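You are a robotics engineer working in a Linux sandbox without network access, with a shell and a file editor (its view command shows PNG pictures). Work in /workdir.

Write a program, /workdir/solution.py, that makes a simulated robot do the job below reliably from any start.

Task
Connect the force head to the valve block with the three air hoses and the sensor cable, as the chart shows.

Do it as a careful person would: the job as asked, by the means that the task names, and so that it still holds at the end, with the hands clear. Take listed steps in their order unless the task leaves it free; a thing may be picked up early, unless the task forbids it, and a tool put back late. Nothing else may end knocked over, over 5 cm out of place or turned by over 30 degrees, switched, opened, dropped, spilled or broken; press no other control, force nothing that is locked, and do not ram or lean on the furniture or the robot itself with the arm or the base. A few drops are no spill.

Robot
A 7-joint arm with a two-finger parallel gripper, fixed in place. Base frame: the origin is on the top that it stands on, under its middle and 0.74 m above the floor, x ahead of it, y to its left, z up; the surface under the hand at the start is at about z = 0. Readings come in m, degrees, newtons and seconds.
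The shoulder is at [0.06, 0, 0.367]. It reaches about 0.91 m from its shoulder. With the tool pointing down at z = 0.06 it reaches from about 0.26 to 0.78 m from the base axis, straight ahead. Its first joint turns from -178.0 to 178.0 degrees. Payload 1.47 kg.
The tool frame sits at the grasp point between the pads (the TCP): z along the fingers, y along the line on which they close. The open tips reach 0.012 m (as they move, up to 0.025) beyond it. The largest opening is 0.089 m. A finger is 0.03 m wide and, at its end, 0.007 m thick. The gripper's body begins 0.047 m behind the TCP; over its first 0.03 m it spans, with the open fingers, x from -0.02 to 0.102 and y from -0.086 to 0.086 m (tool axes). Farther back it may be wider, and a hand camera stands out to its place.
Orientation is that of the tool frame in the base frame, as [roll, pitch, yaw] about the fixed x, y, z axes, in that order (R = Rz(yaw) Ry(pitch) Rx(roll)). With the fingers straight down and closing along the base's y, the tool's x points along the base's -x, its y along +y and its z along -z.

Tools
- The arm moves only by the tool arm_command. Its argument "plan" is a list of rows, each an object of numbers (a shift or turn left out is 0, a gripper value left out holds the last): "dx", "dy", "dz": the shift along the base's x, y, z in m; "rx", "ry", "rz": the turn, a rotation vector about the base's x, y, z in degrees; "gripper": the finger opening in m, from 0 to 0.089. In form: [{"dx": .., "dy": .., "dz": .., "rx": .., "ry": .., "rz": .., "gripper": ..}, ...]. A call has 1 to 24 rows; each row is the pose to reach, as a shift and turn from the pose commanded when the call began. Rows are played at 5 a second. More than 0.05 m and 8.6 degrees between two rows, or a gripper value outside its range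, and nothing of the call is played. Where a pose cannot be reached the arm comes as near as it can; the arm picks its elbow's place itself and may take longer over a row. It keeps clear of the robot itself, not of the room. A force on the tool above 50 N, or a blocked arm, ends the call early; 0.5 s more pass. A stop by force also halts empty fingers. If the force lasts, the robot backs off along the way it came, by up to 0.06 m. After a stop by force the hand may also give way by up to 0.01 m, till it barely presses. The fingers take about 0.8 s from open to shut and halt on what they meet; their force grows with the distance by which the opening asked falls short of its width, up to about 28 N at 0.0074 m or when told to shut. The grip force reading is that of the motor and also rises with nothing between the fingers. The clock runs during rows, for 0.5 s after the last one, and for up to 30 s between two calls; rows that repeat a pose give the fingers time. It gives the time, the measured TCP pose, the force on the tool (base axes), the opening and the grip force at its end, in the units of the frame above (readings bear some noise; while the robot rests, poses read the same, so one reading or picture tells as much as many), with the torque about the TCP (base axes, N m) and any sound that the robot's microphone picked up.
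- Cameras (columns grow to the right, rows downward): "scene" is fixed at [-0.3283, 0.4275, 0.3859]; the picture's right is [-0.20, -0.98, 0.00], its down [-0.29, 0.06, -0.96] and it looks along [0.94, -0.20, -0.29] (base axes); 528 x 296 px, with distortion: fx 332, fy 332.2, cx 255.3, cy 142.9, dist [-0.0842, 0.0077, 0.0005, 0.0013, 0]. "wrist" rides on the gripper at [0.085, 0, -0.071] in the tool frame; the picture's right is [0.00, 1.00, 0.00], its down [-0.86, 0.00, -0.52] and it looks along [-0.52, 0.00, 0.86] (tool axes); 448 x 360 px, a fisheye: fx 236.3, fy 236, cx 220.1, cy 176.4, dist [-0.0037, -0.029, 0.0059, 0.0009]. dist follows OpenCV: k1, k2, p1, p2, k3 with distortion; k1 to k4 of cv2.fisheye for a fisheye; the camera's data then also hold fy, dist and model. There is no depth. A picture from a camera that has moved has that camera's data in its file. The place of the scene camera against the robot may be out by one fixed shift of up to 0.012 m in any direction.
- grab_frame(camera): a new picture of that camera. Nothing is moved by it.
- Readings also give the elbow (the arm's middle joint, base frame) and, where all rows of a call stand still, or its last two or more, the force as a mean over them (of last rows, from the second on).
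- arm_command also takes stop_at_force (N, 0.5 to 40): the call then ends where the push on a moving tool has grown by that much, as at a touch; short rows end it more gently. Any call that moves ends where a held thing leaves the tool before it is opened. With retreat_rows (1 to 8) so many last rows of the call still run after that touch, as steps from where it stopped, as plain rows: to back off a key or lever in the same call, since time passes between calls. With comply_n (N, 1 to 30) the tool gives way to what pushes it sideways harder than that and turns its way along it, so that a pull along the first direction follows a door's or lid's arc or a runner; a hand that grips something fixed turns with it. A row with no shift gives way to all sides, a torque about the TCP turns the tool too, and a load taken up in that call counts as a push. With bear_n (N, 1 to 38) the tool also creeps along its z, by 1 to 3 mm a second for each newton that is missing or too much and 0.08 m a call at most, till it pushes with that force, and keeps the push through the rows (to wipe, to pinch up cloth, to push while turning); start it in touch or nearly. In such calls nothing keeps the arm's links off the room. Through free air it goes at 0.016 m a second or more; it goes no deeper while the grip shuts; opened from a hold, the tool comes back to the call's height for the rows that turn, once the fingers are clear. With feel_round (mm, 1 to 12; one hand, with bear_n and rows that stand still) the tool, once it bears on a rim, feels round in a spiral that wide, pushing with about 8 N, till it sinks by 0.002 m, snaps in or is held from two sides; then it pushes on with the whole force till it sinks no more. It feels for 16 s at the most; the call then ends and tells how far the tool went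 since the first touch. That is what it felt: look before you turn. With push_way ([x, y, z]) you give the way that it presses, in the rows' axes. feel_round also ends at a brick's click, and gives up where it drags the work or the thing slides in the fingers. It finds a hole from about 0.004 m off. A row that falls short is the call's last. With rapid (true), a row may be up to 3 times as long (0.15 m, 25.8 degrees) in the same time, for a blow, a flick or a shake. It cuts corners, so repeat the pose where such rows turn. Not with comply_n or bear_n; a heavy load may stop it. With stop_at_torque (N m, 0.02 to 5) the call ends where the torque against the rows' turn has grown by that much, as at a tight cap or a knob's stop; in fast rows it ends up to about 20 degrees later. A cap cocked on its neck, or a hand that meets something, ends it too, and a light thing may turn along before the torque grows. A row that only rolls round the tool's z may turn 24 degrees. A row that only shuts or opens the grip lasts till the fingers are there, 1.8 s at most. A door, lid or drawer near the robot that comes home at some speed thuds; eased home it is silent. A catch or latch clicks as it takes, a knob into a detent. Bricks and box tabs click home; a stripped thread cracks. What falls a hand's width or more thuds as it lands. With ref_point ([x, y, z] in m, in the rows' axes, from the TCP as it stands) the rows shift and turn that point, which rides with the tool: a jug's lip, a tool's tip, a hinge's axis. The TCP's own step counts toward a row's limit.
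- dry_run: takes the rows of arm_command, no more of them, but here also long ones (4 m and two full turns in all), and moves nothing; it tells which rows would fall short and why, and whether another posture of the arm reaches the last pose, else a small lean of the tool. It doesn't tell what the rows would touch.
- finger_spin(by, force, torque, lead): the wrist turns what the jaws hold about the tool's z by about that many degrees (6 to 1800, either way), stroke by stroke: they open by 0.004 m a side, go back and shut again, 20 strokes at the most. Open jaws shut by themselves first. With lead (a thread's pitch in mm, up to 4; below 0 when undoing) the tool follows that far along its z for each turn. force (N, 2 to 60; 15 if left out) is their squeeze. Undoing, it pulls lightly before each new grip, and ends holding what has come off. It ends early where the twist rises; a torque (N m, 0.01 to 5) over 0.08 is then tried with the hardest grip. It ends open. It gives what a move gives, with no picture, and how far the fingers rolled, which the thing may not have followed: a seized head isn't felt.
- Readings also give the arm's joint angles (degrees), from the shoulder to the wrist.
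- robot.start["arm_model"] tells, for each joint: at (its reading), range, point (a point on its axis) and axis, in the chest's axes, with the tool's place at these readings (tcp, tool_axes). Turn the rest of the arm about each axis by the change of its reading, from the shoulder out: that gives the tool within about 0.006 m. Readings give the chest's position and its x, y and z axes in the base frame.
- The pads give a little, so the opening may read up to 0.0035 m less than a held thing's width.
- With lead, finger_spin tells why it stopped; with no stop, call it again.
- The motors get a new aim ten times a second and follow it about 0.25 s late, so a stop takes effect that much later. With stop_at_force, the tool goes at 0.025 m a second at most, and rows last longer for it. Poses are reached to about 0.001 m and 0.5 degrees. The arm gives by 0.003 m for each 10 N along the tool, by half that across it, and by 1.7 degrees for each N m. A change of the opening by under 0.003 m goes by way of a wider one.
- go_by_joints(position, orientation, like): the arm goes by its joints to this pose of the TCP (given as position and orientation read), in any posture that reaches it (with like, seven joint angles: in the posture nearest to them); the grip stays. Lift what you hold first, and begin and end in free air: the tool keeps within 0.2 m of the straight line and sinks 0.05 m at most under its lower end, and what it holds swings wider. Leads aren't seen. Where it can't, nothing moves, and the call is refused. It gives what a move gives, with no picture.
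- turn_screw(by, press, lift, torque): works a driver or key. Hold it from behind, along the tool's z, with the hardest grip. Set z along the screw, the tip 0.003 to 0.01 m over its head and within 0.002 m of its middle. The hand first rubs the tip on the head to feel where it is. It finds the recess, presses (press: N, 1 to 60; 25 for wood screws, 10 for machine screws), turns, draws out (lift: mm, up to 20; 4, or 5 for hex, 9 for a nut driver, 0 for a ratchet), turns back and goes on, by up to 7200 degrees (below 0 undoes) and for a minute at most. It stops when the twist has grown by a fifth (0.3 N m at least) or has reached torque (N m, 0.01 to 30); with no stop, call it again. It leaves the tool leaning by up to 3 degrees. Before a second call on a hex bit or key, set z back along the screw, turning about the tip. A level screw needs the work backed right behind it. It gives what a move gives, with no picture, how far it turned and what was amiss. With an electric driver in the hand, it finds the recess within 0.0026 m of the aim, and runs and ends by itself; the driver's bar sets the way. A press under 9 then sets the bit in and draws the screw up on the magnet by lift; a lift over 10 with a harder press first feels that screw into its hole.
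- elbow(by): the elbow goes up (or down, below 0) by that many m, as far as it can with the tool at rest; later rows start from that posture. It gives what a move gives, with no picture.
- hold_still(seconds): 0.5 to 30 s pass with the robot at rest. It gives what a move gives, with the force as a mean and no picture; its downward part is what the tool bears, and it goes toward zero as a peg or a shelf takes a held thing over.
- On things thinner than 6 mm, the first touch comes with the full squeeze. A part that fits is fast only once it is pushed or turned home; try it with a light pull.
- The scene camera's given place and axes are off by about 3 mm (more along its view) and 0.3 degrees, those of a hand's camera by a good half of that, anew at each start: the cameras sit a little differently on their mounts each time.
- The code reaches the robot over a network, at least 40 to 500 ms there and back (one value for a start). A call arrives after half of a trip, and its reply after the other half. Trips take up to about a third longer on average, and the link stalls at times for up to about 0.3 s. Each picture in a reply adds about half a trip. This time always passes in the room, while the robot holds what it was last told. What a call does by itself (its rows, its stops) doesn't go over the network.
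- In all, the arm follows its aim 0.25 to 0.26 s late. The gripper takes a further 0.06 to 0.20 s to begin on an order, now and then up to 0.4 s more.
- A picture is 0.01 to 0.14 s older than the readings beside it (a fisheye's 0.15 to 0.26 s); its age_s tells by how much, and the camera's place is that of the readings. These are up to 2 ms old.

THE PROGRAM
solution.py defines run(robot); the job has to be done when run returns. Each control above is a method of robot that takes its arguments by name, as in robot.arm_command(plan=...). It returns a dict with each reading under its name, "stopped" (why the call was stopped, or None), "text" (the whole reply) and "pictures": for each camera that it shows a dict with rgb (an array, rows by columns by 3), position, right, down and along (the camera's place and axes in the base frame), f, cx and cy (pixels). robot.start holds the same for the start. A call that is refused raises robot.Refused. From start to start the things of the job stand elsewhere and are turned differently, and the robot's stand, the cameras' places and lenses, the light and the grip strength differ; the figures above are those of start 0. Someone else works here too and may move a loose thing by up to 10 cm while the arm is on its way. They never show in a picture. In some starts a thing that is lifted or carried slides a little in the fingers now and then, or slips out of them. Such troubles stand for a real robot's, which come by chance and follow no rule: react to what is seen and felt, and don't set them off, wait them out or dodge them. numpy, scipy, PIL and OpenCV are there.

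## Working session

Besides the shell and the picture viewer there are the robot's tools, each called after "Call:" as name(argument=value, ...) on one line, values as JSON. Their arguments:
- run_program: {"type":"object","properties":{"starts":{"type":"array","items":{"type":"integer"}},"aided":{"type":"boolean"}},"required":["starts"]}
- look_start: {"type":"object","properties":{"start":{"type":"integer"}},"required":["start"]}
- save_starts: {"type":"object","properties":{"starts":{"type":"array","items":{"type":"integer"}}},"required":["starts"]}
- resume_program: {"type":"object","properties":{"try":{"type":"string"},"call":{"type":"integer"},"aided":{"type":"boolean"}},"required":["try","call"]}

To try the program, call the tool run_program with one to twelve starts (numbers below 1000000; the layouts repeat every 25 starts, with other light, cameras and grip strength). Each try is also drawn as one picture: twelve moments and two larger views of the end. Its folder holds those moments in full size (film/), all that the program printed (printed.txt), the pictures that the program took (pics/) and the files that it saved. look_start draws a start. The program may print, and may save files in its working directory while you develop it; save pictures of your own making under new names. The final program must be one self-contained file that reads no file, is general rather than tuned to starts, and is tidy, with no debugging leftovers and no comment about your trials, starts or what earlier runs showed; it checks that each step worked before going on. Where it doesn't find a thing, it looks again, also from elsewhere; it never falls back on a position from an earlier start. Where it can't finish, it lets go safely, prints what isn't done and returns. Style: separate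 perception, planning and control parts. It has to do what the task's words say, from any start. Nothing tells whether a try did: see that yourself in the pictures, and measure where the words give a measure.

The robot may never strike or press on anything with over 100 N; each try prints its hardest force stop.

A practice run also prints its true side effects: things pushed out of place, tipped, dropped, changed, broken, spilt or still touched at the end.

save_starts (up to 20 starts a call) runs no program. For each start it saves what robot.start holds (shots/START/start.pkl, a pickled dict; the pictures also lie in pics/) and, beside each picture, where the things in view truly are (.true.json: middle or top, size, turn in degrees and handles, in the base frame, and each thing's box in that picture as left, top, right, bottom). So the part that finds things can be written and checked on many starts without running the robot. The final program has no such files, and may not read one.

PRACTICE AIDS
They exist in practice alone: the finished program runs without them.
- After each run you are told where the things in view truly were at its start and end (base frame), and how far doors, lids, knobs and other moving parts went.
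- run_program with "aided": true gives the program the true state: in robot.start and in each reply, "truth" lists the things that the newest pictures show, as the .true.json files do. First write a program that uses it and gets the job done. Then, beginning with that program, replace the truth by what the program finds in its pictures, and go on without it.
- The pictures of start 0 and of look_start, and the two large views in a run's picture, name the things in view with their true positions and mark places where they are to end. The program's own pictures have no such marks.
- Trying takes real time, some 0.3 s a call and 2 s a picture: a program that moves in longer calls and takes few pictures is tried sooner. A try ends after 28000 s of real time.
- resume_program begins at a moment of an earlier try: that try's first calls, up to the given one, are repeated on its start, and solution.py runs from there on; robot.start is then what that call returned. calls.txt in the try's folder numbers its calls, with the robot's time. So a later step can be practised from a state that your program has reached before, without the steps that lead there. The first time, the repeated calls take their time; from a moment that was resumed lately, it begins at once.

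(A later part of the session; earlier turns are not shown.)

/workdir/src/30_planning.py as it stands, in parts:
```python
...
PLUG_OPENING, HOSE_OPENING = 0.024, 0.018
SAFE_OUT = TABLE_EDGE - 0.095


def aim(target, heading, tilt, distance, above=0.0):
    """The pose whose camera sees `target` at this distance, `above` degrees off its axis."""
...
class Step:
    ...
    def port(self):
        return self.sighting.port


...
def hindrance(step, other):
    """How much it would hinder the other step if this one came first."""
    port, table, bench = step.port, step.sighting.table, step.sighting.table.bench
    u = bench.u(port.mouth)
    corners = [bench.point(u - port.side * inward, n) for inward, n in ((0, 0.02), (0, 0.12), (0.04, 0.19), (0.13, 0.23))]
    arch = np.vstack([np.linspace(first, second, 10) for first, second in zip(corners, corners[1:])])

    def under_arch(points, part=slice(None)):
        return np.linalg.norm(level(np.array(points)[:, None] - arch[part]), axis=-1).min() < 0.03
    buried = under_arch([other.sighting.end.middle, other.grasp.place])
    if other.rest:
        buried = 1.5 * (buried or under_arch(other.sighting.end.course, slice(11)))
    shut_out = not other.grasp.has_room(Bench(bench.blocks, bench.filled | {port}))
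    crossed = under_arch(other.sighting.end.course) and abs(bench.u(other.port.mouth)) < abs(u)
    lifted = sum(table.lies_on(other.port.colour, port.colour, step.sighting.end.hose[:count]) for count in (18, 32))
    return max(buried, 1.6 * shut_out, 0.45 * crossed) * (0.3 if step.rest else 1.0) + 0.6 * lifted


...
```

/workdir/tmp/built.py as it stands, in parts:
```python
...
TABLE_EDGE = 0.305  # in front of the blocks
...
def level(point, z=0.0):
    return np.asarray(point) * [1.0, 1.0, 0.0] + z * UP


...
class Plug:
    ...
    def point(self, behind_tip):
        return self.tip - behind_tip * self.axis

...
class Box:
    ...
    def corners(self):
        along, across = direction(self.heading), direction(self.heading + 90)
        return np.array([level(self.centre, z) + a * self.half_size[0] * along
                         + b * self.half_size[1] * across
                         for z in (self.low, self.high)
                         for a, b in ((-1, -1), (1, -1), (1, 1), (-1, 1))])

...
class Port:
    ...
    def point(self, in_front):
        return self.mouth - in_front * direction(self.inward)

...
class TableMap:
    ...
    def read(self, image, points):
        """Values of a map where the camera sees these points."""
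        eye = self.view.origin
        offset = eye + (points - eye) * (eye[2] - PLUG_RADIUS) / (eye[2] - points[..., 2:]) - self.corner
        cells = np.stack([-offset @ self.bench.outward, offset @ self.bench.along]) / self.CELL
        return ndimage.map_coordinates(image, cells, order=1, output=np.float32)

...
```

View /workdir/tmp/m.png

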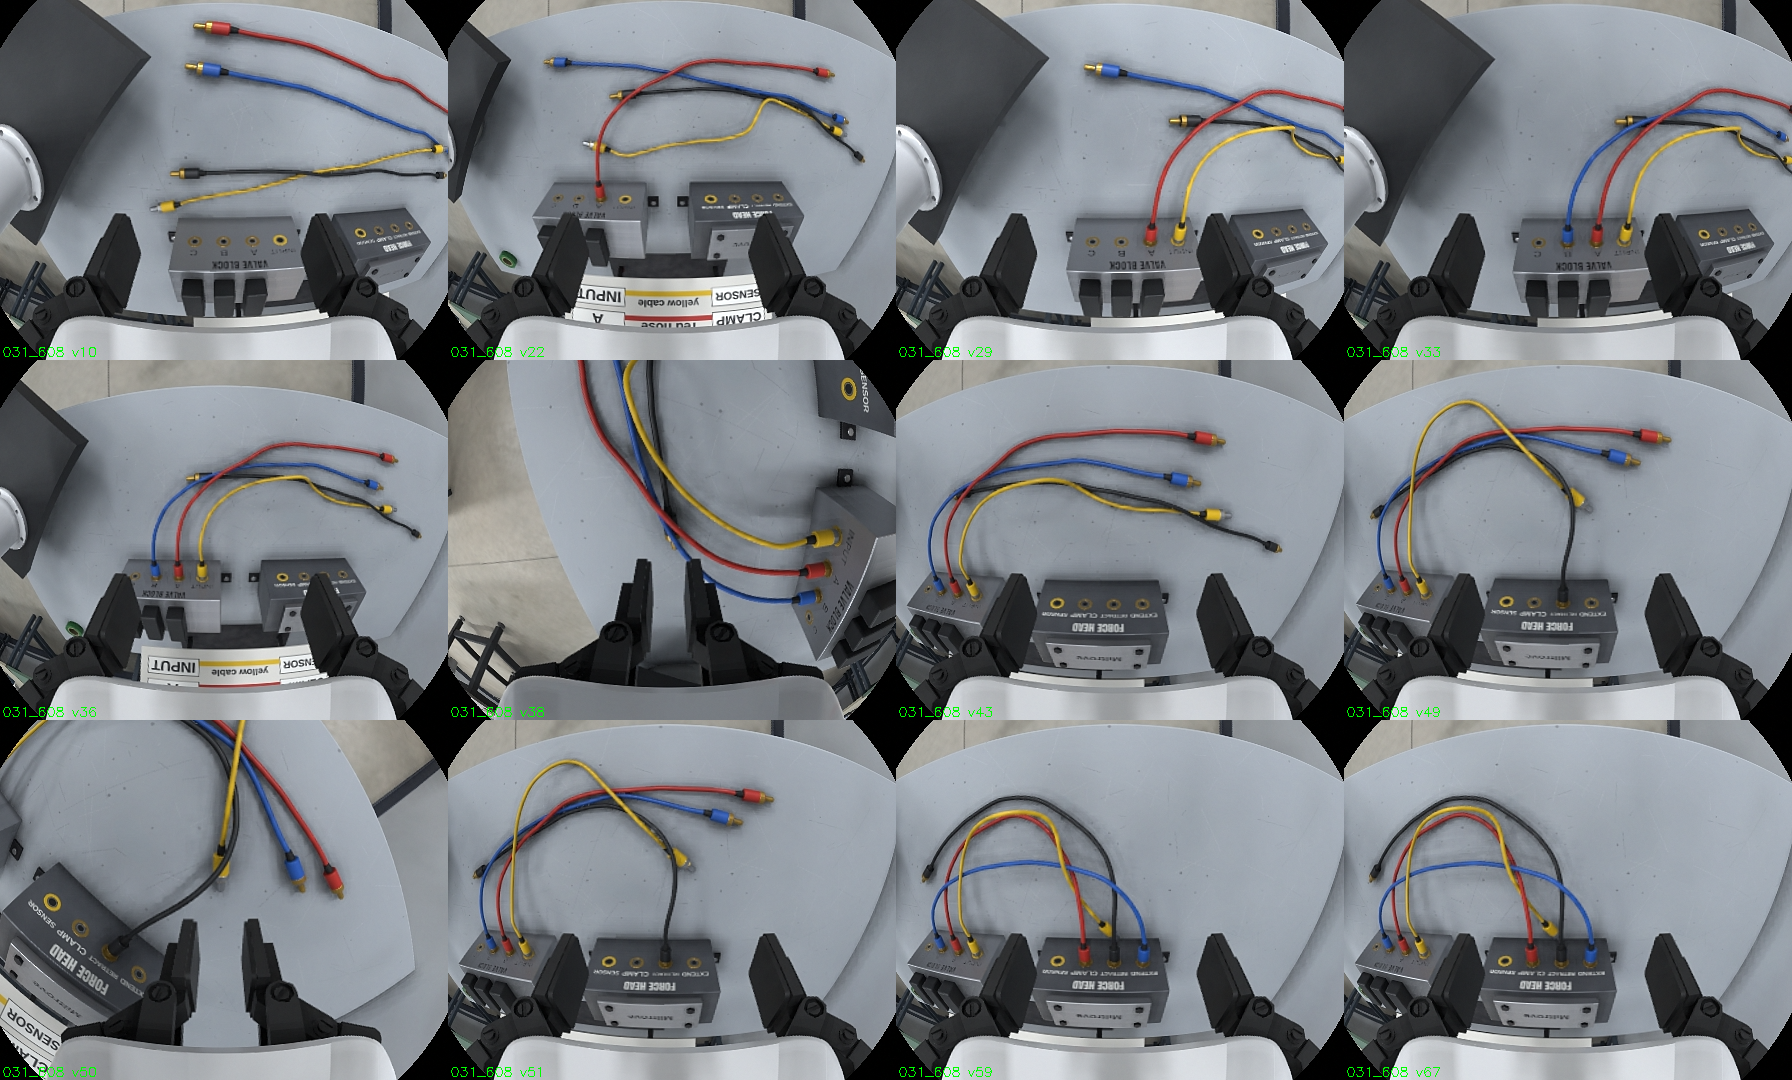

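```bash
cd /workdir && python - <<'E'
p='src/30_planning.py'; s=open(p).read()
old=s[s.index("    corners = [bench.point(u - port.side * inward"):s.index('    buried = under_arch')]
new='''    corners = np.array([[bench.point(u - port.side * inward, n) for inward, n in arch] for arch in ARCHES])
    arches = np.linspace(corners[:, :-1], corners[:, 1:], 10)

    def under_arch(points, part=slice(None)):
        covered = arches[:, :, part].reshape(-1, 3)
        return np.linalg.norm(level(np.array(points)[:, None] - covered), axis=-1).min() < 0.03
'''
s=s.replace(old,new).replace("other.sighting.end.course, slice(11))","other.sighting.end.course, slice(1))")
s=s.replace("SAFE_OUT = TABLE_EDGE - 0.095\n","""SAFE_OUT = TABLE_EDGE - 0.095
# A wide and a tight way for a lead to run from its socket: how far toward the other block, and how far out.
ARCHES = (((0, 0.02), (0, 0.12), (0.04, 0.19), (0.13, 0.23)), ((0, 0.02), (0.01, 0.1), (0.05, 0.15), (0.13, 0.19)))
""")
open(p,'w').write(s)
E
sh dev/mk.sh; cat dev/t_step.py | head -30; rm -rf src_v8; cp -r src src_v8
```

```text
# t_step.py cols scale run:view:side ...
from data import *
import time
W={'yellow':[0,3],'red':[1,2],'blue':[2,0],'black':[3,1]}
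def f(x):
    if isinstance(x,S.Grasp): return 'G(%.3f %.3f t%.0f h%.0f s%.0f r%.0f)'%(*x.place[:2],x.pose.tilt,x.heading,x.station*1e3,x.run_in*1e3)
    if isinstance(x,S.Plug): return 'P(%.2f %.2f h%.0f)'%(*x.middle[:2],x.heading)
    if isinstance(x,list): return '['+' '.join(map(f,x))+']'
    return '%.2f'%x if isinstance(x,float) else str(x)
if os.environ.get('V'): S.LOG=lambda *a: print(*map(f,a))
def box(im,v,g,col,pose=None):
    c=(pose or g.landing).fingertips
    for s in (-1,1):
        P=np.array([(x,s*y,0) for x,y in ((-.015,g.opening/2),(.015,g.opening/2),(.015,g.opening/2+.007),(-.015,g.opening/2+.007),(-.015,g.opening/2))])
        drawpath(im,v,S.level(c+S.turned(P,g.heading)),SC,col)
SC=float(sys.argv[2]); ims=[]
for a in sys.argv[3:]:
    r,n,side=a.split(':'); run='/workdir/runs/'+r.replace('_','_start'); side=int(side)
    v,bench=vload(run,int(n)); t0=time.time(); M=S.TableMap(v,bench)
    ports=[p for p in S.ports_of(bench,W) if p.side==side and not any(q.side==side and q.colour==p.colour for q in bench.filled)]
    sg=[s for s in (S.sight(p,M) for p in ports) if s]; t1=time.time()
    st=S.next_step(sg,{p:S.Record() for p in ports},None)
    print(a,'->',st and (st.port.colour,f(st.grasp),f(st.rest),round(st.hardship,2)),round(t1-t0,1),round(time.time()-t1,1))
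    im=cv2.resize(u8(v.rgb),None,fx=SC,fy=SC,interpolation=cv2.INTER_CUBIC)
    for s in sg:
        drawpath(im,v,S.level(s.end.hose,bench.hose_height(s.port.colour,s.end.hose)[:,None]-0.004),SC,(255,255,255))
        if s.end.plug: drawplug(im,v,s.end.plug,SC)
    if st:
        box(im,v,st.grasp,(0,255,0))
        if st.rest: box(im,v,st.rest,(255,0,255)); drawpath(im,v,np.array([st.rest.place,st.plug_place]),SC,(255,0,255))
```

Call:
run_program(starts=[612,613,614,615,616,617,618,619,620,621,627,633])

```text
start 612: the program ran to its end; ended at 581 s after 271 calls; force stops 0; side effects: none; picture: runs/035_start612/film.png
truly, at the start (base frame, m): red air hose middle [0.364, 0.275, 0.005]; red coupling middle [0.617, 0.223, 0.007], turned -101.0 degrees; red coupling middle [0.113, 0.334, 0.007], turned 78.0 degrees; blue air hose middle [0.398, 0.294, 0.004]; blue coupling middle [0.653, 0.317, 0.007], turned 83.0 degrees; blue coupling middle [0.144, 0.248, 0.007], turned 91.0 degrees; yellow sensor cable middle [0.526, 0.154, 0.003]; black air hose middle [0.509, 0.265, 0.006]; black coupling middle [0.763, 0.307, 0.007], turned 22.0 degrees; black coupling middle [0.258, 0.206, 0.007], turned 105.0 degrees
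truly, at the end (base frame, m): red air hose middle [0.474, 0.241, 0.027]; red coupling middle [0.589, 0.117, 0.055], turned 0.0 degrees; red coupling middle [0.361, 0.117, 0.055], turned 1.0 degrees; blue air hose middle [0.494, 0.216, 0.04]; blue coupling middle [0.672, 0.118, 0.055], turned 2.0 degrees; blue coupling middle [0.319, 0.117, 0.055], turned -1.0 degrees; yellow sensor cable middle [0.474, 0.248, 0.033]; yellow connector middle [0.547, 0.117, 0.055], turned -179.0 degrees; yellow connector middle [0.403, 0.117, 0.055], turned -179.0 degrees; black air hose middle [0.454, 0.218, 0.037]; black coupling middle [0.631, 0.117, 0.055], turned 114.0 degrees; black coupling middle [0.277, 0.117, 0.055], turned 78.0 degrees
Trouble with the yellow lead's plug on the near block: the fingers came down on something.
Done: all four leads are connected as the chart shows.

start 613: the program ran to its end; ended at 686 s after 316 calls; force stops 0; side effects: none; picture: runs/035_start613/film.png
truly, at the start (base frame, m): red air hose middle [0.404, 0.287, 0.006]; red coupling middle [0.655, 0.345, 0.007], turned 84.0 degrees; red coupling middle [0.159, 0.206, 0.008], turned -158.0 degrees; blue air hose middle [0.395, 0.278, 0.005]; blue coupling middle [0.623, 0.372, 0.008], turned -55.0 degrees; blue coupling middle [0.146, 0.292, 0.007], turned 74.0 degrees; yellow sensor cable middle [0.581, 0.151, 0.003]; yellow connector middle [0.836, 0.12, 0.007], turned 86.0 degrees; yellow connector middle [0.326, 0.181, 0.007], turned 88.0 degrees; black air hose middle [0.492, 0.155, 0.005]; black coupling middle [0.745, 0.191, 0.007], turned 114.0 degrees; black coupling middle [0.235, 0.161, 0.007], turned 76.0 degrees
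truly, at the end (base frame, m): red air hose middle [0.474, 0.243, 0.034]; red coupling middle [0.589, 0.118, 0.055], turned 25.0 degrees; red coupling middle [0.361, 0.117, 0.055], turned 88.0 degrees; blue air hose middle [0.496, 0.22, 0.046]; blue coupling middle [0.673, 0.117, 0.055], turned 177.0 degrees; blue coupling middle [0.319, 0.117, 0.055], turned -180.0 degrees; yellow sensor cable middle [0.483, 0.248, 0.03]; yellow connector middle [0.547, 0.117, 0.055], turned 180.0 degrees; yellow connector middle [0.403, 0.117, 0.055], turned -179.0 degrees; black air hose middle [0.454, 0.216, 0.038]; black coupling middle [0.63, 0.117, 0.055], turned 2.0 degrees; black coupling middle [0.277, 0.118, 0.054], turned -96.0 degrees
Trouble with the blue lead's plug on the far block: it cannot be taken where it was seen.
Done: all four leads are connected as the chart shows.

start 614: the program ran to its end; ended at 1363 s after 639 calls; force stops 0; side effects: none; picture: runs/035_start614/film.png
truly, at the start (base frame, m): red air hose middle [0.398, 0.332, 0.004]; red coupling middle [0.654, 0.369, 0.007], turned 95.0 degrees; red coupling middle [0.143, 0.294, 0.007], turned 94.0 degrees; blue air hose middle [0.353, 0.191, 0.005]; blue coupling middle [0.606, 0.142, 0.008], turned 164.0 degrees; blue coupling middle [0.098, 0.229, 0.007], turned 72.0 degrees; yellow sensor cable middle [0.563, 0.165, 0.003]; yellow connector middle [0.821, 0.181, 0.007], turned 94.0 degrees; yellow connector middle [0.306, 0.147, 0.007], turned 94.0 degrees; black air hose middle [0.556, 0.281, 0.004]; black coupling middle [0.814, 0.277, 0.007], turned 85.0 degrees; black coupling middle [0.298, 0.286, 0.007], turned 85.0 degrees
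truly, at the end (base frame, m): red air hose middle [0.474, 0.237, 0.023]; red coupling middle [0.588, 0.117, 0.056], turned 136.0 degrees; red coupling middle [0.361, 0.117, 0.055], turned 1.0 degrees; blue air hose middle [0.458, 0.244, 0.024]; blue coupling middle [0.584, 0.139, 0.008], turned 5.0 degrees; blue coupling middle [0.319, 0.117, 0.055], turned -2.0 degrees; yellow sensor cable middle [0.483, 0.242, 0.032]; yellow connector middle [0.547, 0.117, 0.055], turned -179.0 degrees; yellow connector middle [0.403, 0.117, 0.055], turned 180.0 degrees; black air hose middle [0.453, 0.219, 0.042]; black coupling middle [0.63, 0.117, 0.055], turned -125.0 degrees; black coupling middle [0.277, 0.117, 0.055], turned 47.0 degrees
Trouble with the yellow lead's plug on the near block: the fingers came down on something.
Trouble with the blue lead's plug on the far block: the plug did not come to lie between the fingers.
Trouble with the blue lead's plug on the far block: the fingers came down on something.
Trouble with the blue lead's plug on the far block: the hose caught on something.
Trouble with the blue lead's plug on the far block: the fingers came down on something.
Trouble with the blue lead's plug on the far block: the fingers came down on something.
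Trouble with the blue lead's plug on the far block: the fingers came down on something.
Trouble with the blue lead's plug on the far block: the fingers came down on something.
Trouble with the blue lead's plug on the far block: the fingers came down on something.
Trouble with the blue lead's plug on the far block: the fingers came down on something.
Trouble with the blue lead's plug on the far block: the fingers came down on something.
Trouble with the blue lead's plug on the far block: the fingers came down on something.
Trouble with the blue lead's plug on the far block: the hose caught on something.
Trouble with the blue lead's plug on the far block: the fingers came down on something.
Trouble with the blue lead's plug on the far block: the fingers came down on something.
Trouble with the blue lead's plug on the far block: the fingers came down on something.
Trouble with the blue lead's plug on the far block: the fingers came down on something.
Trouble with the blue lead's plug on the far block: the fingers came down on something.
Trouble with the blue lead's plug on the far block: the hose caught on something.
Trouble with the blue lead's plug on the far block: it cannot be taken where it was seen.
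Trouble with the blue lead's plug on the far block: the fingers came down on something.
Trouble with the blue lead's plug on the far block: it cannot be taken where it was seen.
Trouble with the blue lead's plug on the far block: the fingers came down on something.
Not done: the blue lead's plug on the far block

start 615: the program ran to its end; ended at 726 s after 309 calls; force stops 0; side effects: none; picture: runs/035_start615/film.png
truly, at the start (base frame, m): red air hose middle [0.404, 0.309, 0.004]; red coupling middle [0.654, 0.37, 0.007], turned 102.0 degrees; red coupling middle [0.153, 0.248, 0.007], turned 101.0 degrees; blue air hose middle [0.556, 0.263, 0.007]; blue coupling middle [0.806, 0.311, 0.007], turned 79.0 degrees; blue coupling middle [0.32, 0.162, 0.008], turned -151.0 degrees; yellow sensor cable middle [0.58, 0.265, 0.003]; yellow connector middle [0.836, 0.251, 0.007], turned 87.0 degrees; yellow connector middle [0.325, 0.248, 0.007], turned 103.0 degrees; black air hose middle [0.567, 0.219, 0.004]; black coupling middle [0.825, 0.223, 0.007], turned 88.0 degrees; black coupling middle [0.31, 0.23, 0.007], turned 80.0 degrees
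truly, at the end (base frame, m): red air hose middle [0.475, 0.242, 0.03]; red coupling middle [0.589, 0.117, 0.055], turned -145.0 degrees; red coupling middle [0.361, 0.117, 0.055], turned 109.0 degrees; blue air hose middle [0.496, 0.217, 0.036]; blue coupling middle [0.672, 0.117, 0.055], turned 180.0 degrees; blue coupling middle [0.319, 0.117, 0.055], turned 180.0 degrees; yellow sensor cable middle [0.469, 0.249, 0.028]; yellow connector middle [0.547, 0.117, 0.055], turned -59.0 degrees; yellow connector middle [0.403, 0.117, 0.055], turned 0.0 degrees; black air hose middle [0.453, 0.216, 0.031]; black coupling middle [0.63, 0.117, 0.055], turned -180.0 degrees; black coupling middle [0.277, 0.117, 0.055], turned 43.0 degrees
Trouble with the black lead's plug on the near block: a move was stopped: stopped in row 7: the held thing left the tool; the commanded pose is now the measured one.
Trouble with the yellow lead's plug on the far block: it cannot be taken where it was seen.
Done: all four leads are connected as the chart shows.

start 616: the program ran to its end; ended at 580 s after 246 calls; force stops 0; side effects: none; picture: runs/035_start616/film.png
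truly, at the start (base frame, m): red air hose middle [0.389, 0.326, 0.004]; red coupling middle [0.647, 0.332, 0.007], turned 88.0 degrees; red coupling middle [0.131, 0.32, 0.007], turned 87.0 degrees; blue air hose middle [0.519, 0.278, 0.004]; blue coupling middle [0.776, 0.251, 0.007], turned 81.0 degrees; blue coupling middle [0.262, 0.303, 0.007], turned 79.0 degrees; yellow sensor cable middle [0.547, 0.168, 0.003]; yellow connector middle [0.805, 0.172, 0.007], turned 89.0 degrees; yellow connector middle [0.289, 0.164, 0.007], turned 89.0 degrees; black air hose middle [0.492, 0.212, 0.004]; black coupling middle [0.75, 0.204, 0.007], turned 84.0 degrees; black coupling middle [0.234, 0.22, 0.007], turned 84.0 degrees
truly, at the end (base frame, m): red air hose middle [0.474, 0.242, 0.031]; red coupling middle [0.589, 0.117, 0.055], turned 180.0 degrees; red coupling middle [0.361, 0.117, 0.055], turned 61.0 degrees; blue air hose middle [0.496, 0.218, 0.044]; blue coupling middle [0.673, 0.117, 0.055], turned 157.0 degrees; blue coupling middle [0.319, 0.117, 0.055], turned 120.0 degrees; yellow sensor cable middle [0.476, 0.247, 0.028]; yellow connector middle [0.547, 0.117, 0.055], turned 0.0 degrees; yellow connector middle [0.403, 0.117, 0.055], turned 0.0 degrees; black air hose middle [0.454, 0.216, 0.033]; black coupling middle [0.631, 0.117, 0.055], turned 174.0 degrees; black coupling middle [0.277, 0.117, 0.055], turned 115.0 degrees
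Done: all four leads are connected as the chart shows.

start 617: the program ran to its end; ended at 701 s after 325 calls; force stops 0; side effects: none; picture: runs/035_start617/film.png
truly, at the start (base frame, m): red air hose middle [0.386, 0.227, 0.004]; red coupling middle [0.644, 0.227, 0.007], turned 88.0 degrees; red coupling middle [0.129, 0.225, 0.007], turned 89.0 degrees; blue air hose middle [0.552, 0.297, 0.004]; blue coupling middle [0.804, 0.349, 0.007], turned 99.0 degrees; blue coupling middle [0.296, 0.271, 0.007], turned 82.0 degrees; yellow sensor cable middle [0.574, 0.183, 0.003]; yellow connector middle [0.828, 0.227, 0.007], turned 95.0 degrees; yellow connector middle [0.32, 0.148, 0.007], turned 98.0 degrees; black air hose middle [0.488, 0.199, 0.005]; black coupling middle [0.739, 0.168, 0.008], turned 161.0 degrees; black coupling middle [0.237, 0.156, 0.007], turned 105.0 degrees
truly, at the end (base frame, m): red air hose middle [0.476, 0.241, 0.028]; red coupling middle [0.589, 0.117, 0.055], turned 177.0 degrees; red coupling middle [0.361, 0.117, 0.055], turned 102.0 degrees; blue air hose middle [0.496, 0.218, 0.042]; blue coupling middle [0.673, 0.118, 0.055], turned 100.0 degrees; blue coupling middle [0.319, 0.117, 0.055], turned 47.0 degrees; yellow sensor cable middle [0.456, 0.248, 0.036]; yellow connector middle [0.547, 0.117, 0.055], turned -180.0 degrees; yellow connector middle [0.403, 0.117, 0.055], turned -15.0 degrees; black air hose middle [0.453, 0.216, 0.032]; black coupling middle [0.63, 0.117, 0.055], turned 178.0 degrees; black coupling middle [0.277, 0.117, 0.055], turned 92.0 degrees
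Trouble with the yellow lead's plug on the near block: the fingers came down on something.
Trouble with the yellow lead's plug on the near block: the fingers came down on something.
Done: all four leads are connected as the chart shows.

start 618: the program ran to its end; ended at 864 s after 398 calls; force stops 0; side effects: none; picture: runs/035_start618/film.png
truly, at the start (base frame, m): red air hose middle [0.4, 0.282, 0.005]; red coupling middle [0.654, 0.24, 0.008], turned 171.0 degrees; red coupling middle [0.144, 0.318, 0.007], turned 77.0 degrees; blue air hose middle [0.441, 0.333, 0.004]; blue coupling middle [0.698, 0.308, 0.007], turned 81.0 degrees; blue coupling middle [0.184, 0.357, 0.007], turned 80.0 degrees; yellow sensor cable middle [0.581, 0.238, 0.006]; yellow connector middle [0.821, 0.251, 0.007], turned 81.0 degrees; yellow connector middle [0.443, 0.082, 0.012], turned -7.0 degrees; black air hose middle [0.427, 0.185, 0.004]; black coupling middle [0.681, 0.143, 0.007], turned 73.0 degrees; black coupling middle [0.172, 0.229, 0.007], turned 74.0 degrees
truly, at the end (base frame, m): red air hose middle [0.475, 0.242, 0.028]; red coupling middle [0.589, 0.117, 0.055], turned 88.0 degrees; red coupling middle [0.361, 0.117, 0.055], turned 63.0 degrees; blue air hose middle [0.496, 0.217, 0.028]; blue coupling middle [0.672, 0.117, 0.055], turned -165.0 degrees; blue coupling middle [0.319, 0.117, 0.055], turned 62.0 degrees; yellow sensor cable middle [0.502, 0.222, 0.032]; yellow connector middle [0.547, 0.117, 0.055], turned -1.0 degrees; yellow connector middle [0.403, 0.117, 0.055], turned 125.0 degrees; black air hose middle [0.454, 0.214, 0.028]; black coupling middle [0.63, 0.117, 0.055], turned -176.0 degrees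; black coupling middle [0.277, 0.117, 0.055], turned 71.0 degrees
Trouble with the red lead's plug on the near block: the plug did not go into its socket.
Trouble with the yellow lead's plug on the near block: the fingers came down on something.
Done: all four leads are connected as the chart shows.

start 619: the program ran to its end; ended at 699 s after 319 calls; force stops 0; side effects: none; picture: runs/035_start619/film.png
truly, at the start (base frame, m): red air hose middle [0.4, 0.324, 0.004]; red coupling middle [0.654, 0.283, 0.007], turned 62.0 degrees; red coupling middle [0.145, 0.366, 0.007], turned 76.0 degrees; blue air hose middle [0.386, 0.275, 0.005]; blue coupling middle [0.639, 0.316, 0.008], turned -164.0 degrees; blue coupling middle [0.128, 0.268, 0.007], turned 75.0 degrees; yellow sensor cable middle [0.559, 0.236, 0.003]; yellow connector middle [0.809, 0.301, 0.007], turned 98.0 degrees; yellow connector middle [0.309, 0.177, 0.007], turned 99.0 degrees; black air hose middle [0.516, 0.243, 0.005]; black coupling middle [0.773, 0.242, 0.007], turned 93.0 degrees; black coupling middle [0.258, 0.236, 0.007], turned 85.0 degrees
truly, at the end (base frame, m): red air hose middle [0.474, 0.244, 0.038]; red coupling middle [0.589, 0.117, 0.055], turned 177.0 degrees; red coupling middle [0.361, 0.117, 0.055], turned 45.0 degrees; blue air hose middle [0.496, 0.218, 0.045]; blue coupling middle [0.673, 0.118, 0.055], turned 120.0 degrees; blue coupling middle [0.319, 0.117, 0.055], turned 40.0 degrees; yellow sensor cable middle [0.493, 0.245, 0.028]; yellow connector middle [0.547, 0.117, 0.055], turned 179.0 degrees; yellow connector middle [0.403, 0.117, 0.055], turned 80.0 degrees; black air hose middle [0.453, 0.218, 0.037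]; black coupling middle [0.63, 0.117, 0.055], turned -179.0 degrees; black coupling middle [0.277, 0.117, 0.055], turned 94.0 degrees
Trouble with the red lead's plug on the near block: a move was stopped: stopped in row 7: the held thing left the tool; the commanded pose is now the measured one.
Trouble with the red lead's plug on the far block: a move was stopped: stopped in row 8: the held thing left the tool; the commanded pose is now the measured one.
Done: all four leads are connected as the chart shows.

start 620: the program ran to its end; ended at 684 s after 310 calls; force stops 0; side effects: none; picture: runs/035_start620/film.png
truly, at the start (base frame, m): red air hose middle [0.384, 0.244, 0.004]; red coupling middle [0.642, 0.246, 0.007], turned 84.0 degrees; red coupling middle [0.126, 0.245, 0.007], turned 83.0 degrees; blue air hose middle [0.455, 0.31, 0.004]; blue coupling middle [0.711, 0.283, 0.007], turned 81.0 degrees; blue coupling middle [0.198, 0.336, 0.007], turned 79.0 degrees; yellow sensor cable middle [0.555, 0.224, 0.003]; yellow connector middle [0.813, 0.226, 0.007], turned 87.0 degrees; yellow connector middle [0.297, 0.218, 0.007], turned 89.0 degrees; black air hose middle [0.564, 0.173, 0.004]; black coupling middle [0.822, 0.184, 0.007], turned 88.0 degrees; black coupling middle [0.306, 0.162, 0.007], turned 88.0 degrees
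truly, at the end (base frame, m): red air hose middle [0.473, 0.243, 0.033]; red coupling middle [0.589, 0.117, 0.055], turned 179.0 degrees; red coupling middle [0.361, 0.117, 0.055], turned 72.0 degrees; blue air hose middle [0.496, 0.218, 0.045]; blue coupling middle [0.673, 0.117, 0.055], turned 66.0 degrees; blue coupling middle [0.319, 0.117, 0.055], turned 57.0 degrees; yellow sensor cable middle [0.483, 0.248, 0.028]; yellow connector middle [0.547, 0.117, 0.055], turned 179.0 degrees; yellow connector middle [0.403, 0.117, 0.055], turned 151.0 degrees; black air hose middle [0.454, 0.217, 0.033]; black coupling middle [0.631, 0.117, 0.055], turned -179.0 degrees; black coupling middle [0.277, 0.117, 0.054], turned 179.0 degrees
Trouble with the yellow lead's plug on the far block: the fingers came down on something.
Done: all four leads are connected as the chart shows.

start 621: the program ran to its end; ended at 599 s after 274 calls; force stops 0; side effects: none; picture: runs/035_start621/film.png
truly, at the start (base frame, m): red air hose middle [0.47, 0.361, 0.004]; red coupling middle [0.728, 0.355, 0.007], turned 85.0 degrees; red coupling middle [0.212, 0.367, 0.007], turned 84.0 degrees; blue air hose middle [0.565, 0.295, 0.004]; blue coupling middle [0.822, 0.281, 0.007], turned 84.0 degrees; blue coupling middle [0.307, 0.307, 0.007], turned 82.0 degrees; yellow sensor cable middle [0.546, 0.161, 0.003]; yellow connector middle [0.803, 0.172, 0.007], turned 89.0 degrees; yellow connector middle [0.288, 0.155, 0.007], turned 91.0 degrees; black air hose middle [0.463, 0.19, 0.005]; black coupling middle [0.207, 0.228, 0.007], turned 75.0 degrees
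truly, at the end (base frame, m): red air hose middle [0.474, 0.243, 0.036]; red coupling middle [0.589, 0.117, 0.055], turned 176.0 degrees; red coupling middle [0.361, 0.117, 0.055], turned 66.0 degrees; blue air hose middle [0.496, 0.218, 0.037]; blue coupling middle [0.672, 0.117, 0.055], turned -134.0 degrees; blue coupling middle [0.32, 0.117, 0.055], turned 80.0 degrees; yellow sensor cable middle [0.483, 0.247, 0.027]; yellow connector middle [0.547, 0.117, 0.055], turned -180.0 degrees; yellow connector middle [0.403, 0.117, 0.055], turned 63.0 degrees; black air hose middle [0.453, 0.216, 0.039]; black coupling middle [0.63, 0.117, 0.055], turned 1.0 degrees; black coupling middle [0.277, 0.117, 0.055], turned -2.0 degrees
Done: all four leads are connected as the chart shows.

start 627: the program ran to its end; ended at 633 s after 289 calls; force stops 0; side effects: none; picture: runs/035_start627/film.png
truly, at the start (base frame, m): red air hose middle [0.556, 0.331, 0.004]; red coupling middle [0.813, 0.306, 0.007], turned 82.0 degrees; red coupling middle [0.299, 0.352, 0.007], turned 88.0 degrees; blue air hose middle [0.535, 0.322, 0.005]; blue coupling middle [0.791, 0.353, 0.007], turned 104.0 degrees; blue coupling middle [0.279, 0.299, 0.007], turned 83.0 degrees; yellow sensor cable middle [0.406, 0.247, 0.003]; yellow connector middle [0.664, 0.242, 0.007], turned 87.0 degrees; yellow connector middle [0.148, 0.254, 0.007], turned 87.0 degrees; black air hose middle [0.499, 0.191, 0.004]; black coupling middle [0.753, 0.235, 0.007], turned 95.0 degrees; black coupling middle [0.245, 0.147, 0.007], turned 95.0 degrees
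truly, at the end (base frame, m): red air hose middle [0.477, 0.244, 0.036]; red coupling middle [0.589, 0.117, 0.055], turned 171.0 degrees; red coupling middle [0.361, 0.117, 0.055], turned 33.0 degrees; blue air hose middle [0.497, 0.218, 0.041]; blue coupling middle [0.673, 0.117, 0.055], turned 152.0 degrees; blue coupling middle [0.319, 0.117, 0.055], turned 94.0 degrees; yellow sensor cable middle [0.468, 0.249, 0.032]; yellow connector middle [0.547, 0.117, 0.055], turned -180.0 degrees; yellow connector middle [0.403, 0.117, 0.055], turned 111.0 degrees; black air hose middle [0.454, 0.217, 0.033]; black coupling middle [0.63, 0.117, 0.055], turned -179.0 degrees; black coupling middle [0.277, 0.117, 0.055], turned 179.0 degrees
Trouble with the black lead's plug on the far block: a move was stopped: stopped in row 9: the held thing left the tool; the commanded pose is now the measured one.
Done: all four leads are connected as the chart shows.

start 633: the program ran to its end; ended at 876 s after 388 calls; force stops 0; side effects: none; picture: runs/035_start633/film.png
truly, at the start (base frame, m): red air hose middle [0.365, 0.435, 0.004]; red coupling middle [0.159, 0.28, 0.007], turned 123.0 degrees; blue air hose middle [0.399, 0.383, 0.004]; blue coupling middle [0.613, 0.527, 0.008], turned 42.0 degrees; blue coupling middle [0.187, 0.236, 0.007], turned 115.0 degrees; yellow sensor cable middle [0.415, 0.263, 0.003]; yellow connector middle [0.552, 0.481, 0.013], turned 106.0 degrees; yellow connector middle [0.28, 0.043, 0.007], turned 146.0 degrees; black air hose middle [0.45, 0.296, 0.005]; black coupling middle [0.635, 0.476, 0.007], turned 124.0 degrees; black coupling middle [0.267, 0.115, 0.007], turned 140.0 degrees
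truly, at the end (base frame, m): red air hose middle [0.378, 0.295, 0.028]; red coupling middle [0.546, 0.287, 0.055], turned -66.0 degrees; red coupling middle [0.385, 0.126, 0.055], turned 116.0 degrees; blue air hose middle [0.41, 0.291, 0.033]; blue coupling middle [0.605, 0.346, 0.055], turned -111.0 degrees; blue coupling middle [0.355, 0.096, 0.055], turned 102.0 degrees; yellow sensor cable middle [0.396, 0.317, 0.038]; yellow connector middle [0.516, 0.257, 0.055], turned 46.0 degrees; yellow connector middle [0.414, 0.156, 0.054], turned -133.0 degrees; black air hose middle [0.38, 0.261, 0.029]; black coupling middle [0.575, 0.317, 0.055], turned -128.0 degrees; black coupling middle [0.325, 0.067, 0.054], turned 98.0 degrees
Trouble with the yellow lead's plug on the far block: it cannot be taken where it was seen.
Trouble with the yellow lead's plug on the far block: it cannot be taken where it was seen.
Trouble with the yellow lead's plug on the far block: the fingers came down on something.
Trouble with the yellow lead's plug on the far block: the fingers came down on something.
Trouble with the yellow lead's plug on the far block: the hose caught on something.
Trouble with the yellow lead's plug on the far block: it cannot be taken where it was seen.
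Done: all four leads are connected as the chart shows.
```

```bash
cd /workdir && ls && wc -l src/*.py && grep -v option runs/035_start614/log.txt | grep -E "plan|!!|grip|carried" | head -120
```

```text
dev
pics
runs
shots
solution.py
src
src_v1
src_v2
src_v3
src_v4
src_v5
src_v6
src_v7
src_v8
start0
tmp
   44 src/00_head.py
  254 src/10_geometry.py
  100 src/20_view.py
  109 src/21_sockets.py
  113 src/22_chart.py
  311 src/23_leads.py
  430 src/30_planning.py
  133 src/40_arm.py
  350 src/50_job.py
 1844 total
t39 v10 plan red -1 G(0.194 0.299 t0 h-171 st0.077 f-171 r0) G(0.190 0.318 t0 h-186 st0.077 f-186 r0)
t54 v11 grip [0.19 0.30 0.0264] 0.0050
t63 v11 carried True False 0.190 0.318 0.045 h-186 [-1.00 0.80 -0.70] 0.0050 False
t72 v12 plan blue -1 G(0.203 0.215 t0 h-186 st0.133 f-186 r0) G(0.321 0.219 t0 h-171 st0.133 f-171 r0)
t89 v13 grip [0.20 0.21 0.0262] 0.0057
t104 v13 carried True False 0.321 0.219 0.045 h-171 [0.40 0.0000 -0.80] 0.0057 False
t114 v14 plan yellow -1 G(0.461 0.154 t0 h-170 st0.181 f-170 r0) G(0.399 0.258 t0 h-170 st0.181 f-170 r0)
t128 v15 grip [0.46 0.15 0.0264] 0.0046
t148 v15 carried True False 0.399 0.258 0.045 h-170 [0.40 -0.40 0.70] 0.0040 False
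t157 v16 plan red -1 G(0.153 0.320 t0 h-188 st0.035 f-188 r0) None
t178 v18 grip [0.15 0.32 0.0274] 0.0148
t206 v20 plan yellow -1 G(0.316 0.241 t0 h-169 st0.109 f-158 r0) G(0.324 0.228 t0 h-169 st0.109 f-158 r0)
t226 v22 grip [0.31 0.24 0.0263] 0.0057
t236 v22 carried True False 0.324 0.228 0.045 h-169 [-0.30 0.40 -0.30] 0.0057 False
t244 v23 plan yellow -1 G(0.345 0.233 t0 h-160 st0.125 f-160 r0) G(0.334 0.253 t0 h-205 st0.125 f-205 r0)
t258 v24 grip [0.34 0.24 0.0264] 0.0056
t271 v24 carried True False 0.334 0.253 0.045 h-205 [-0.20 -0.10 0.10] 0.0056 False
t281 v25 plan yellow -1 G(0.503 0.208 t0 h-197 st0.301 f-197 r0) G(0.550 0.235 t0 h-182 st0.301 f-182 r0)
t294 v26 !! Trouble with the yellow lead's plug on the near block: the fingers came down on something.
t302 v27 plan yellow -1 G(0.433 0.223 t0 h-196 st0.229 f-185 r0) G(0.478 0.220 t0 h-181 st0.229 f-170 r0)
t318 v28 grip [0.43 0.23 0.0270] 0.0054
t336 v28 carried True False 0.478 0.220 0.045 h-181 [-0.30 0.20 0.0000] 0.0054 True
t345 v29 plan yellow -1 G(0.290 0.225 t0 h-178 st0.035 f-178 r60) None
t366 v31 grip [0.29 0.22 0.0270] 0.0147
t395 v33 plan blue -1 G(0.320 0.248 t0 h-179 st0.035 f-179 r0) None
t414 v35 grip [0.32 0.25 0.0263] 0.0147
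t443 v37 plan black -1 G(0.309 0.285 t0 h-183 st0.035 f-183 r0) None
t461 v39 grip [0.31 0.28 0.0262] 0.0149
t492 v42 plan red 1 G(0.451 0.395 t0 h-130 st0.251 f50 r0) G(0.569 0.228 t0 h-192 st0.251 f-12 r0)
t511 v44 grip [0.46 0.39 0.0265] 0.0047
t537 v44 carried True False 0.569 0.228 0.045 h-192 [-0.80 0.50 -0.50] 0.0047 False
t547 v45 plan red 1 G(0.649 0.308 t0 h-102 st0.077 f78 r0) G(0.685 0.298 t0 h-204 st0.077 f-24 r0)
t563 v46 grip [0.65 0.31 0.0255] 0.0052
t575 v46 carried True False 0.685 0.298 0.045 h-204 [0.40 -0.60 -0.50] 0.0052 False
t585 v47 plan red 1 G(0.724 0.281 t7 h-20 st0.035 f-20 r0) None
t606 v49 grip [0.72 0.28 0.0302] 0.0148
t635 v51 plan black 1 G(0.650 0.376 t0 h19 st0.035 f19 r0) None
t653 v53 grip [0.65 0.38 0.0264] 0.0145
t683 v55 plan blue 1 G(0.714 0.213 t7 h-23 st0.035 f-23 r50) None
t711 v59 !! Trouble with the blue lead's plug on the far block: the plug did not come to lie between the fingers.
t718 v60 plan yellow 1 G(0.663 0.263 t0 h-21 st0.035 f-21 r50) None
t737 v62 grip [0.66 0.26 0.0266] 0.0147
t765 v64 plan blue 1 G(0.498 0.269 t0 h-65 st0.213 f-54 r0) G(0.536 0.281 t0 h-23 st0.213 f-12 r0)
t782 v66 grip [0.51 0.27 0.0264] 0.0070
t786 v66 carried True True 0.514 0.275 0.112 h-30 [-0.40 -3.00 -2.50] 0.0070 True
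t792 v66 carried False False 0.536 0.281 0.045 h-23 [0.10 -0.50 0.0000] 0.0070 True
t800 v67 plan blue 1 G(0.515 0.275 t0 h-44 st0.205 f-44 r0) G(0.550 0.284 t0 h-3 st0.205 f-3 r0)
t816 v69 grip [0.53 0.28 0.0263] 0.0073
t820 v69 carried True True 0.530 0.279 0.114 h-42 [1.00 -3.40 -2.10] 0.0073 True
t826 v69 carried False False 0.550 0.284 0.045 h-3 [-0.20 -3.60 -0.80] 0.0077 True
t837 v70 plan blue 1 G(0.464 0.287 t0 h-3 st0.269 f8 r0) G(0.519 0.218 t0 h-17 st0.269 f-6 r0)
t847 v71 !! Trouble with the blue lead's plug on the far block: the fingers came down on something.
t855 v72 plan blue 1 G(0.580 0.188 t0 h-82 st0.085 f-71 r0) G(0.692 0.213 t0 h-20 st0.085 f-9 r0)
t872 v74 grip [0.59 0.18 0.0261] 0.0050
t874 v74 carried True True 0.588 0.178 0.050 h-85 [-1.50 1.60 -5.70] 0.0050 True
t876 v74 carried False True 0.588 0.178 0.057 h-85 [-0.80 -0.20 -9.00] 0.0050 True
t876 v74 !! Trouble with the blue lead's plug on the far block: the hose caught on something.
t883 v75 plan blue 1 G(0.488 0.290 t0 h-8 st0.245 f3 r0) G(0.535 0.227 t0 h-20 st0.245 f-9 r0)
t893 v76 !! Trouble with the blue lead's plug on the far block: the fingers came down on something.
t900 v77 plan blue 1 G(0.487 0.290 t0 h2 st0.245 f2 r0) G(0.535 0.227 t0 h-9 st0.245 f-9 r0)
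t912 v78 !! Trouble with the blue lead's plug on the far block: the fingers came down on something.
t920 v79 plan blue 1 G(0.541 0.286 t0 h-42 st0.189 f-31 r0) G(0.545 0.318 t0 h-14 st0.189 f-3 r0)
t937 v82 !! Trouble with the blue lead's plug on the far block: the fingers came down on something.
t956 v86 plan blue 1 G(0.567 0.272 t0 h-57 st0.165 f-68 r0) G(0.593 0.266 t0 h2 st0.165 f-9 r0)
t965 v87 !! Trouble with the blue lead's plug on the far block: the fingers came down on something.
t975 v89 plan blue 1 G(0.579 0.188 t0 h-83 st0.077 f-83 r0) G(0.688 0.212 t0 h-15 st0.077 f-15 r0)
t988 v91 !! Trouble with the blue lead's plug on the far block: the fingers came down on something.
t994 v92 plan blue 1 G(0.539 0.291 t0 h-42 st0.189 f-31 r0) G(0.548 0.309 t0 h-17 st0.189 f-6 r0)
t1008 v94 !! Trouble with the blue lead's plug on the far block: the fingers came down on something.
t1020 v96 plan blue 1 G(0.578 0.188 t0 h-75 st0.077 f-86 r0) G(0.688 0.212 t0 h-4 st0.077 f-15 r0)
t1031 v97 !! Trouble with the blue lead's plug on the far block: the fingers came down on something.
t1037 v98 plan blue 1 G(0.534 0.295 t0 h-27 st0.197 f-16 r0) G(0.539 0.313 t0 h-14 st0.197 f-3 r0)
t1048 v99 !! Trouble with the blue lead's plug on the far block: the fingers came down on something.
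t1060 v101 plan blue 1 G(0.567 0.269 t0 h-67 st0.157 f-78 r0) G(0.600 0.269 t0 h2 st0.157 f-9 r0)
t1074 v102 grip [0.57 0.27 0.0267] 0.0073
t1078 v102 carried True True 0.565 0.268 0.107 h-67 [-1.30 -3.40 -2.00] 0.0073 True
t1081 v102 carried False True 0.585 0.267 0.110 h-41 [-2.10 -4.10 -1.20] 0.0073 True
t1081 v102 !! Trouble with the blue lead's plug on the far block: the hose caught on something.
t1093 v103 plan blue 1 G(0.484 0.293 t0 h-10 st0.245 f1 r0) G(0.511 0.274 t0 h-20 st0.245 f-9 r0)
t1103 v104 !! Trouble with the blue lead's plug on the far block: the fingers came down on something.
t1110 v105 plan blue 1 G(0.490 0.294 t0 h2 st0.237 f2 r0) G(0.516 0.278 t0 h-9 st0.237 f-9 r0)
t1120 v106 !! Trouble with the blue lead's plug on the far block: the fingers came down on something.
t1136 v109 plan blue 1 G(0.490 0.294 t0 h-0 st0.237 f-0 r0) G(0.516 0.278 t0 h-9 st0.237 f-9 r0)
t1146 v110 !! Trouble with the blue lead's plug on the far block: the fingers came down on something.
t1153 v111 plan blue 1 G(0.490 0.294 t0 h-10 st0.237 f1 r0) G(0.516 0.278 t0 h-20 st0.237 f-9 r0)
t1164 v112 !! Trouble with the blue lead's plug on the far block: the fingers came down on something.
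t1172 v113 plan blue 1 G(0.531 0.296 t0 h-28 st0.197 f-17 r0) G(0.539 0.313 t0 h-14 st0.197 f-3 r0)
t1184 v115 !! Trouble with the blue lead's plug on the far block: the fingers came down on something.
t1191 v116 plan blue 1 G(0.581 0.191 t0 h-72 st0.077 f-72 r0) G(0.688 0.212 t0 h-15 st0.077 f-15 r0)
t1208 v118 grip [0.59 0.18 0.0261] 0.0052
t1211 v118 carried True True 0.587 0.180 0.056 h-86 [-0.20 2.30 -6.50] 0.0052 True
t1212 v118 carried False True 0.587 0.180 0.061 h-86 [-1.40 -1.40 -9.50] 0.0052 True
t1212 v118 !! Trouble with the blue lead's plug on the far block: the hose caught on something.
t1220 v119 plan blue 1 G(0.577 0.190 t0 h-81 st0.077 f-81 r0) G(0.688 0.212 t0 h-15 st0.077 f-15 r0)
t1224 v120 !! Trouble with the blue lead's plug on the far block: it cannot be taken where it was seen.
t1230 v121 plan blue 1 G(0.537 0.296 t0 h-25 st0.197 f-14 r0) G(0.539 0.313 t0 h-14 st0.197 f-3 r0)
t1243 v123 !! Trouble with the blue lead's plug on the far block: the fingers came down on something.
t1250 v124 plan blue 1 G(0.578 0.189 t0 h-81 st0.077 f-81 r0) G(0.688 0.212 t0 h-15 st0.077 f-15 r0)
t1254 v125 !! Trouble with the blue lead's plug on the far block: it cannot be taken where it was seen.
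t1258 v126 plan blue 1 G(0.489 0.292 t0 h-5 st0.245 f6 r0) G(0.511 0.274 t0 h-20 st0.245 f-9 r0)
t1268 v127 !! Trouble with the blue lead's plug on the far block: the fingers came down on something.
t1363 v132 !! Not done: the blue lead's plug on the far block
```

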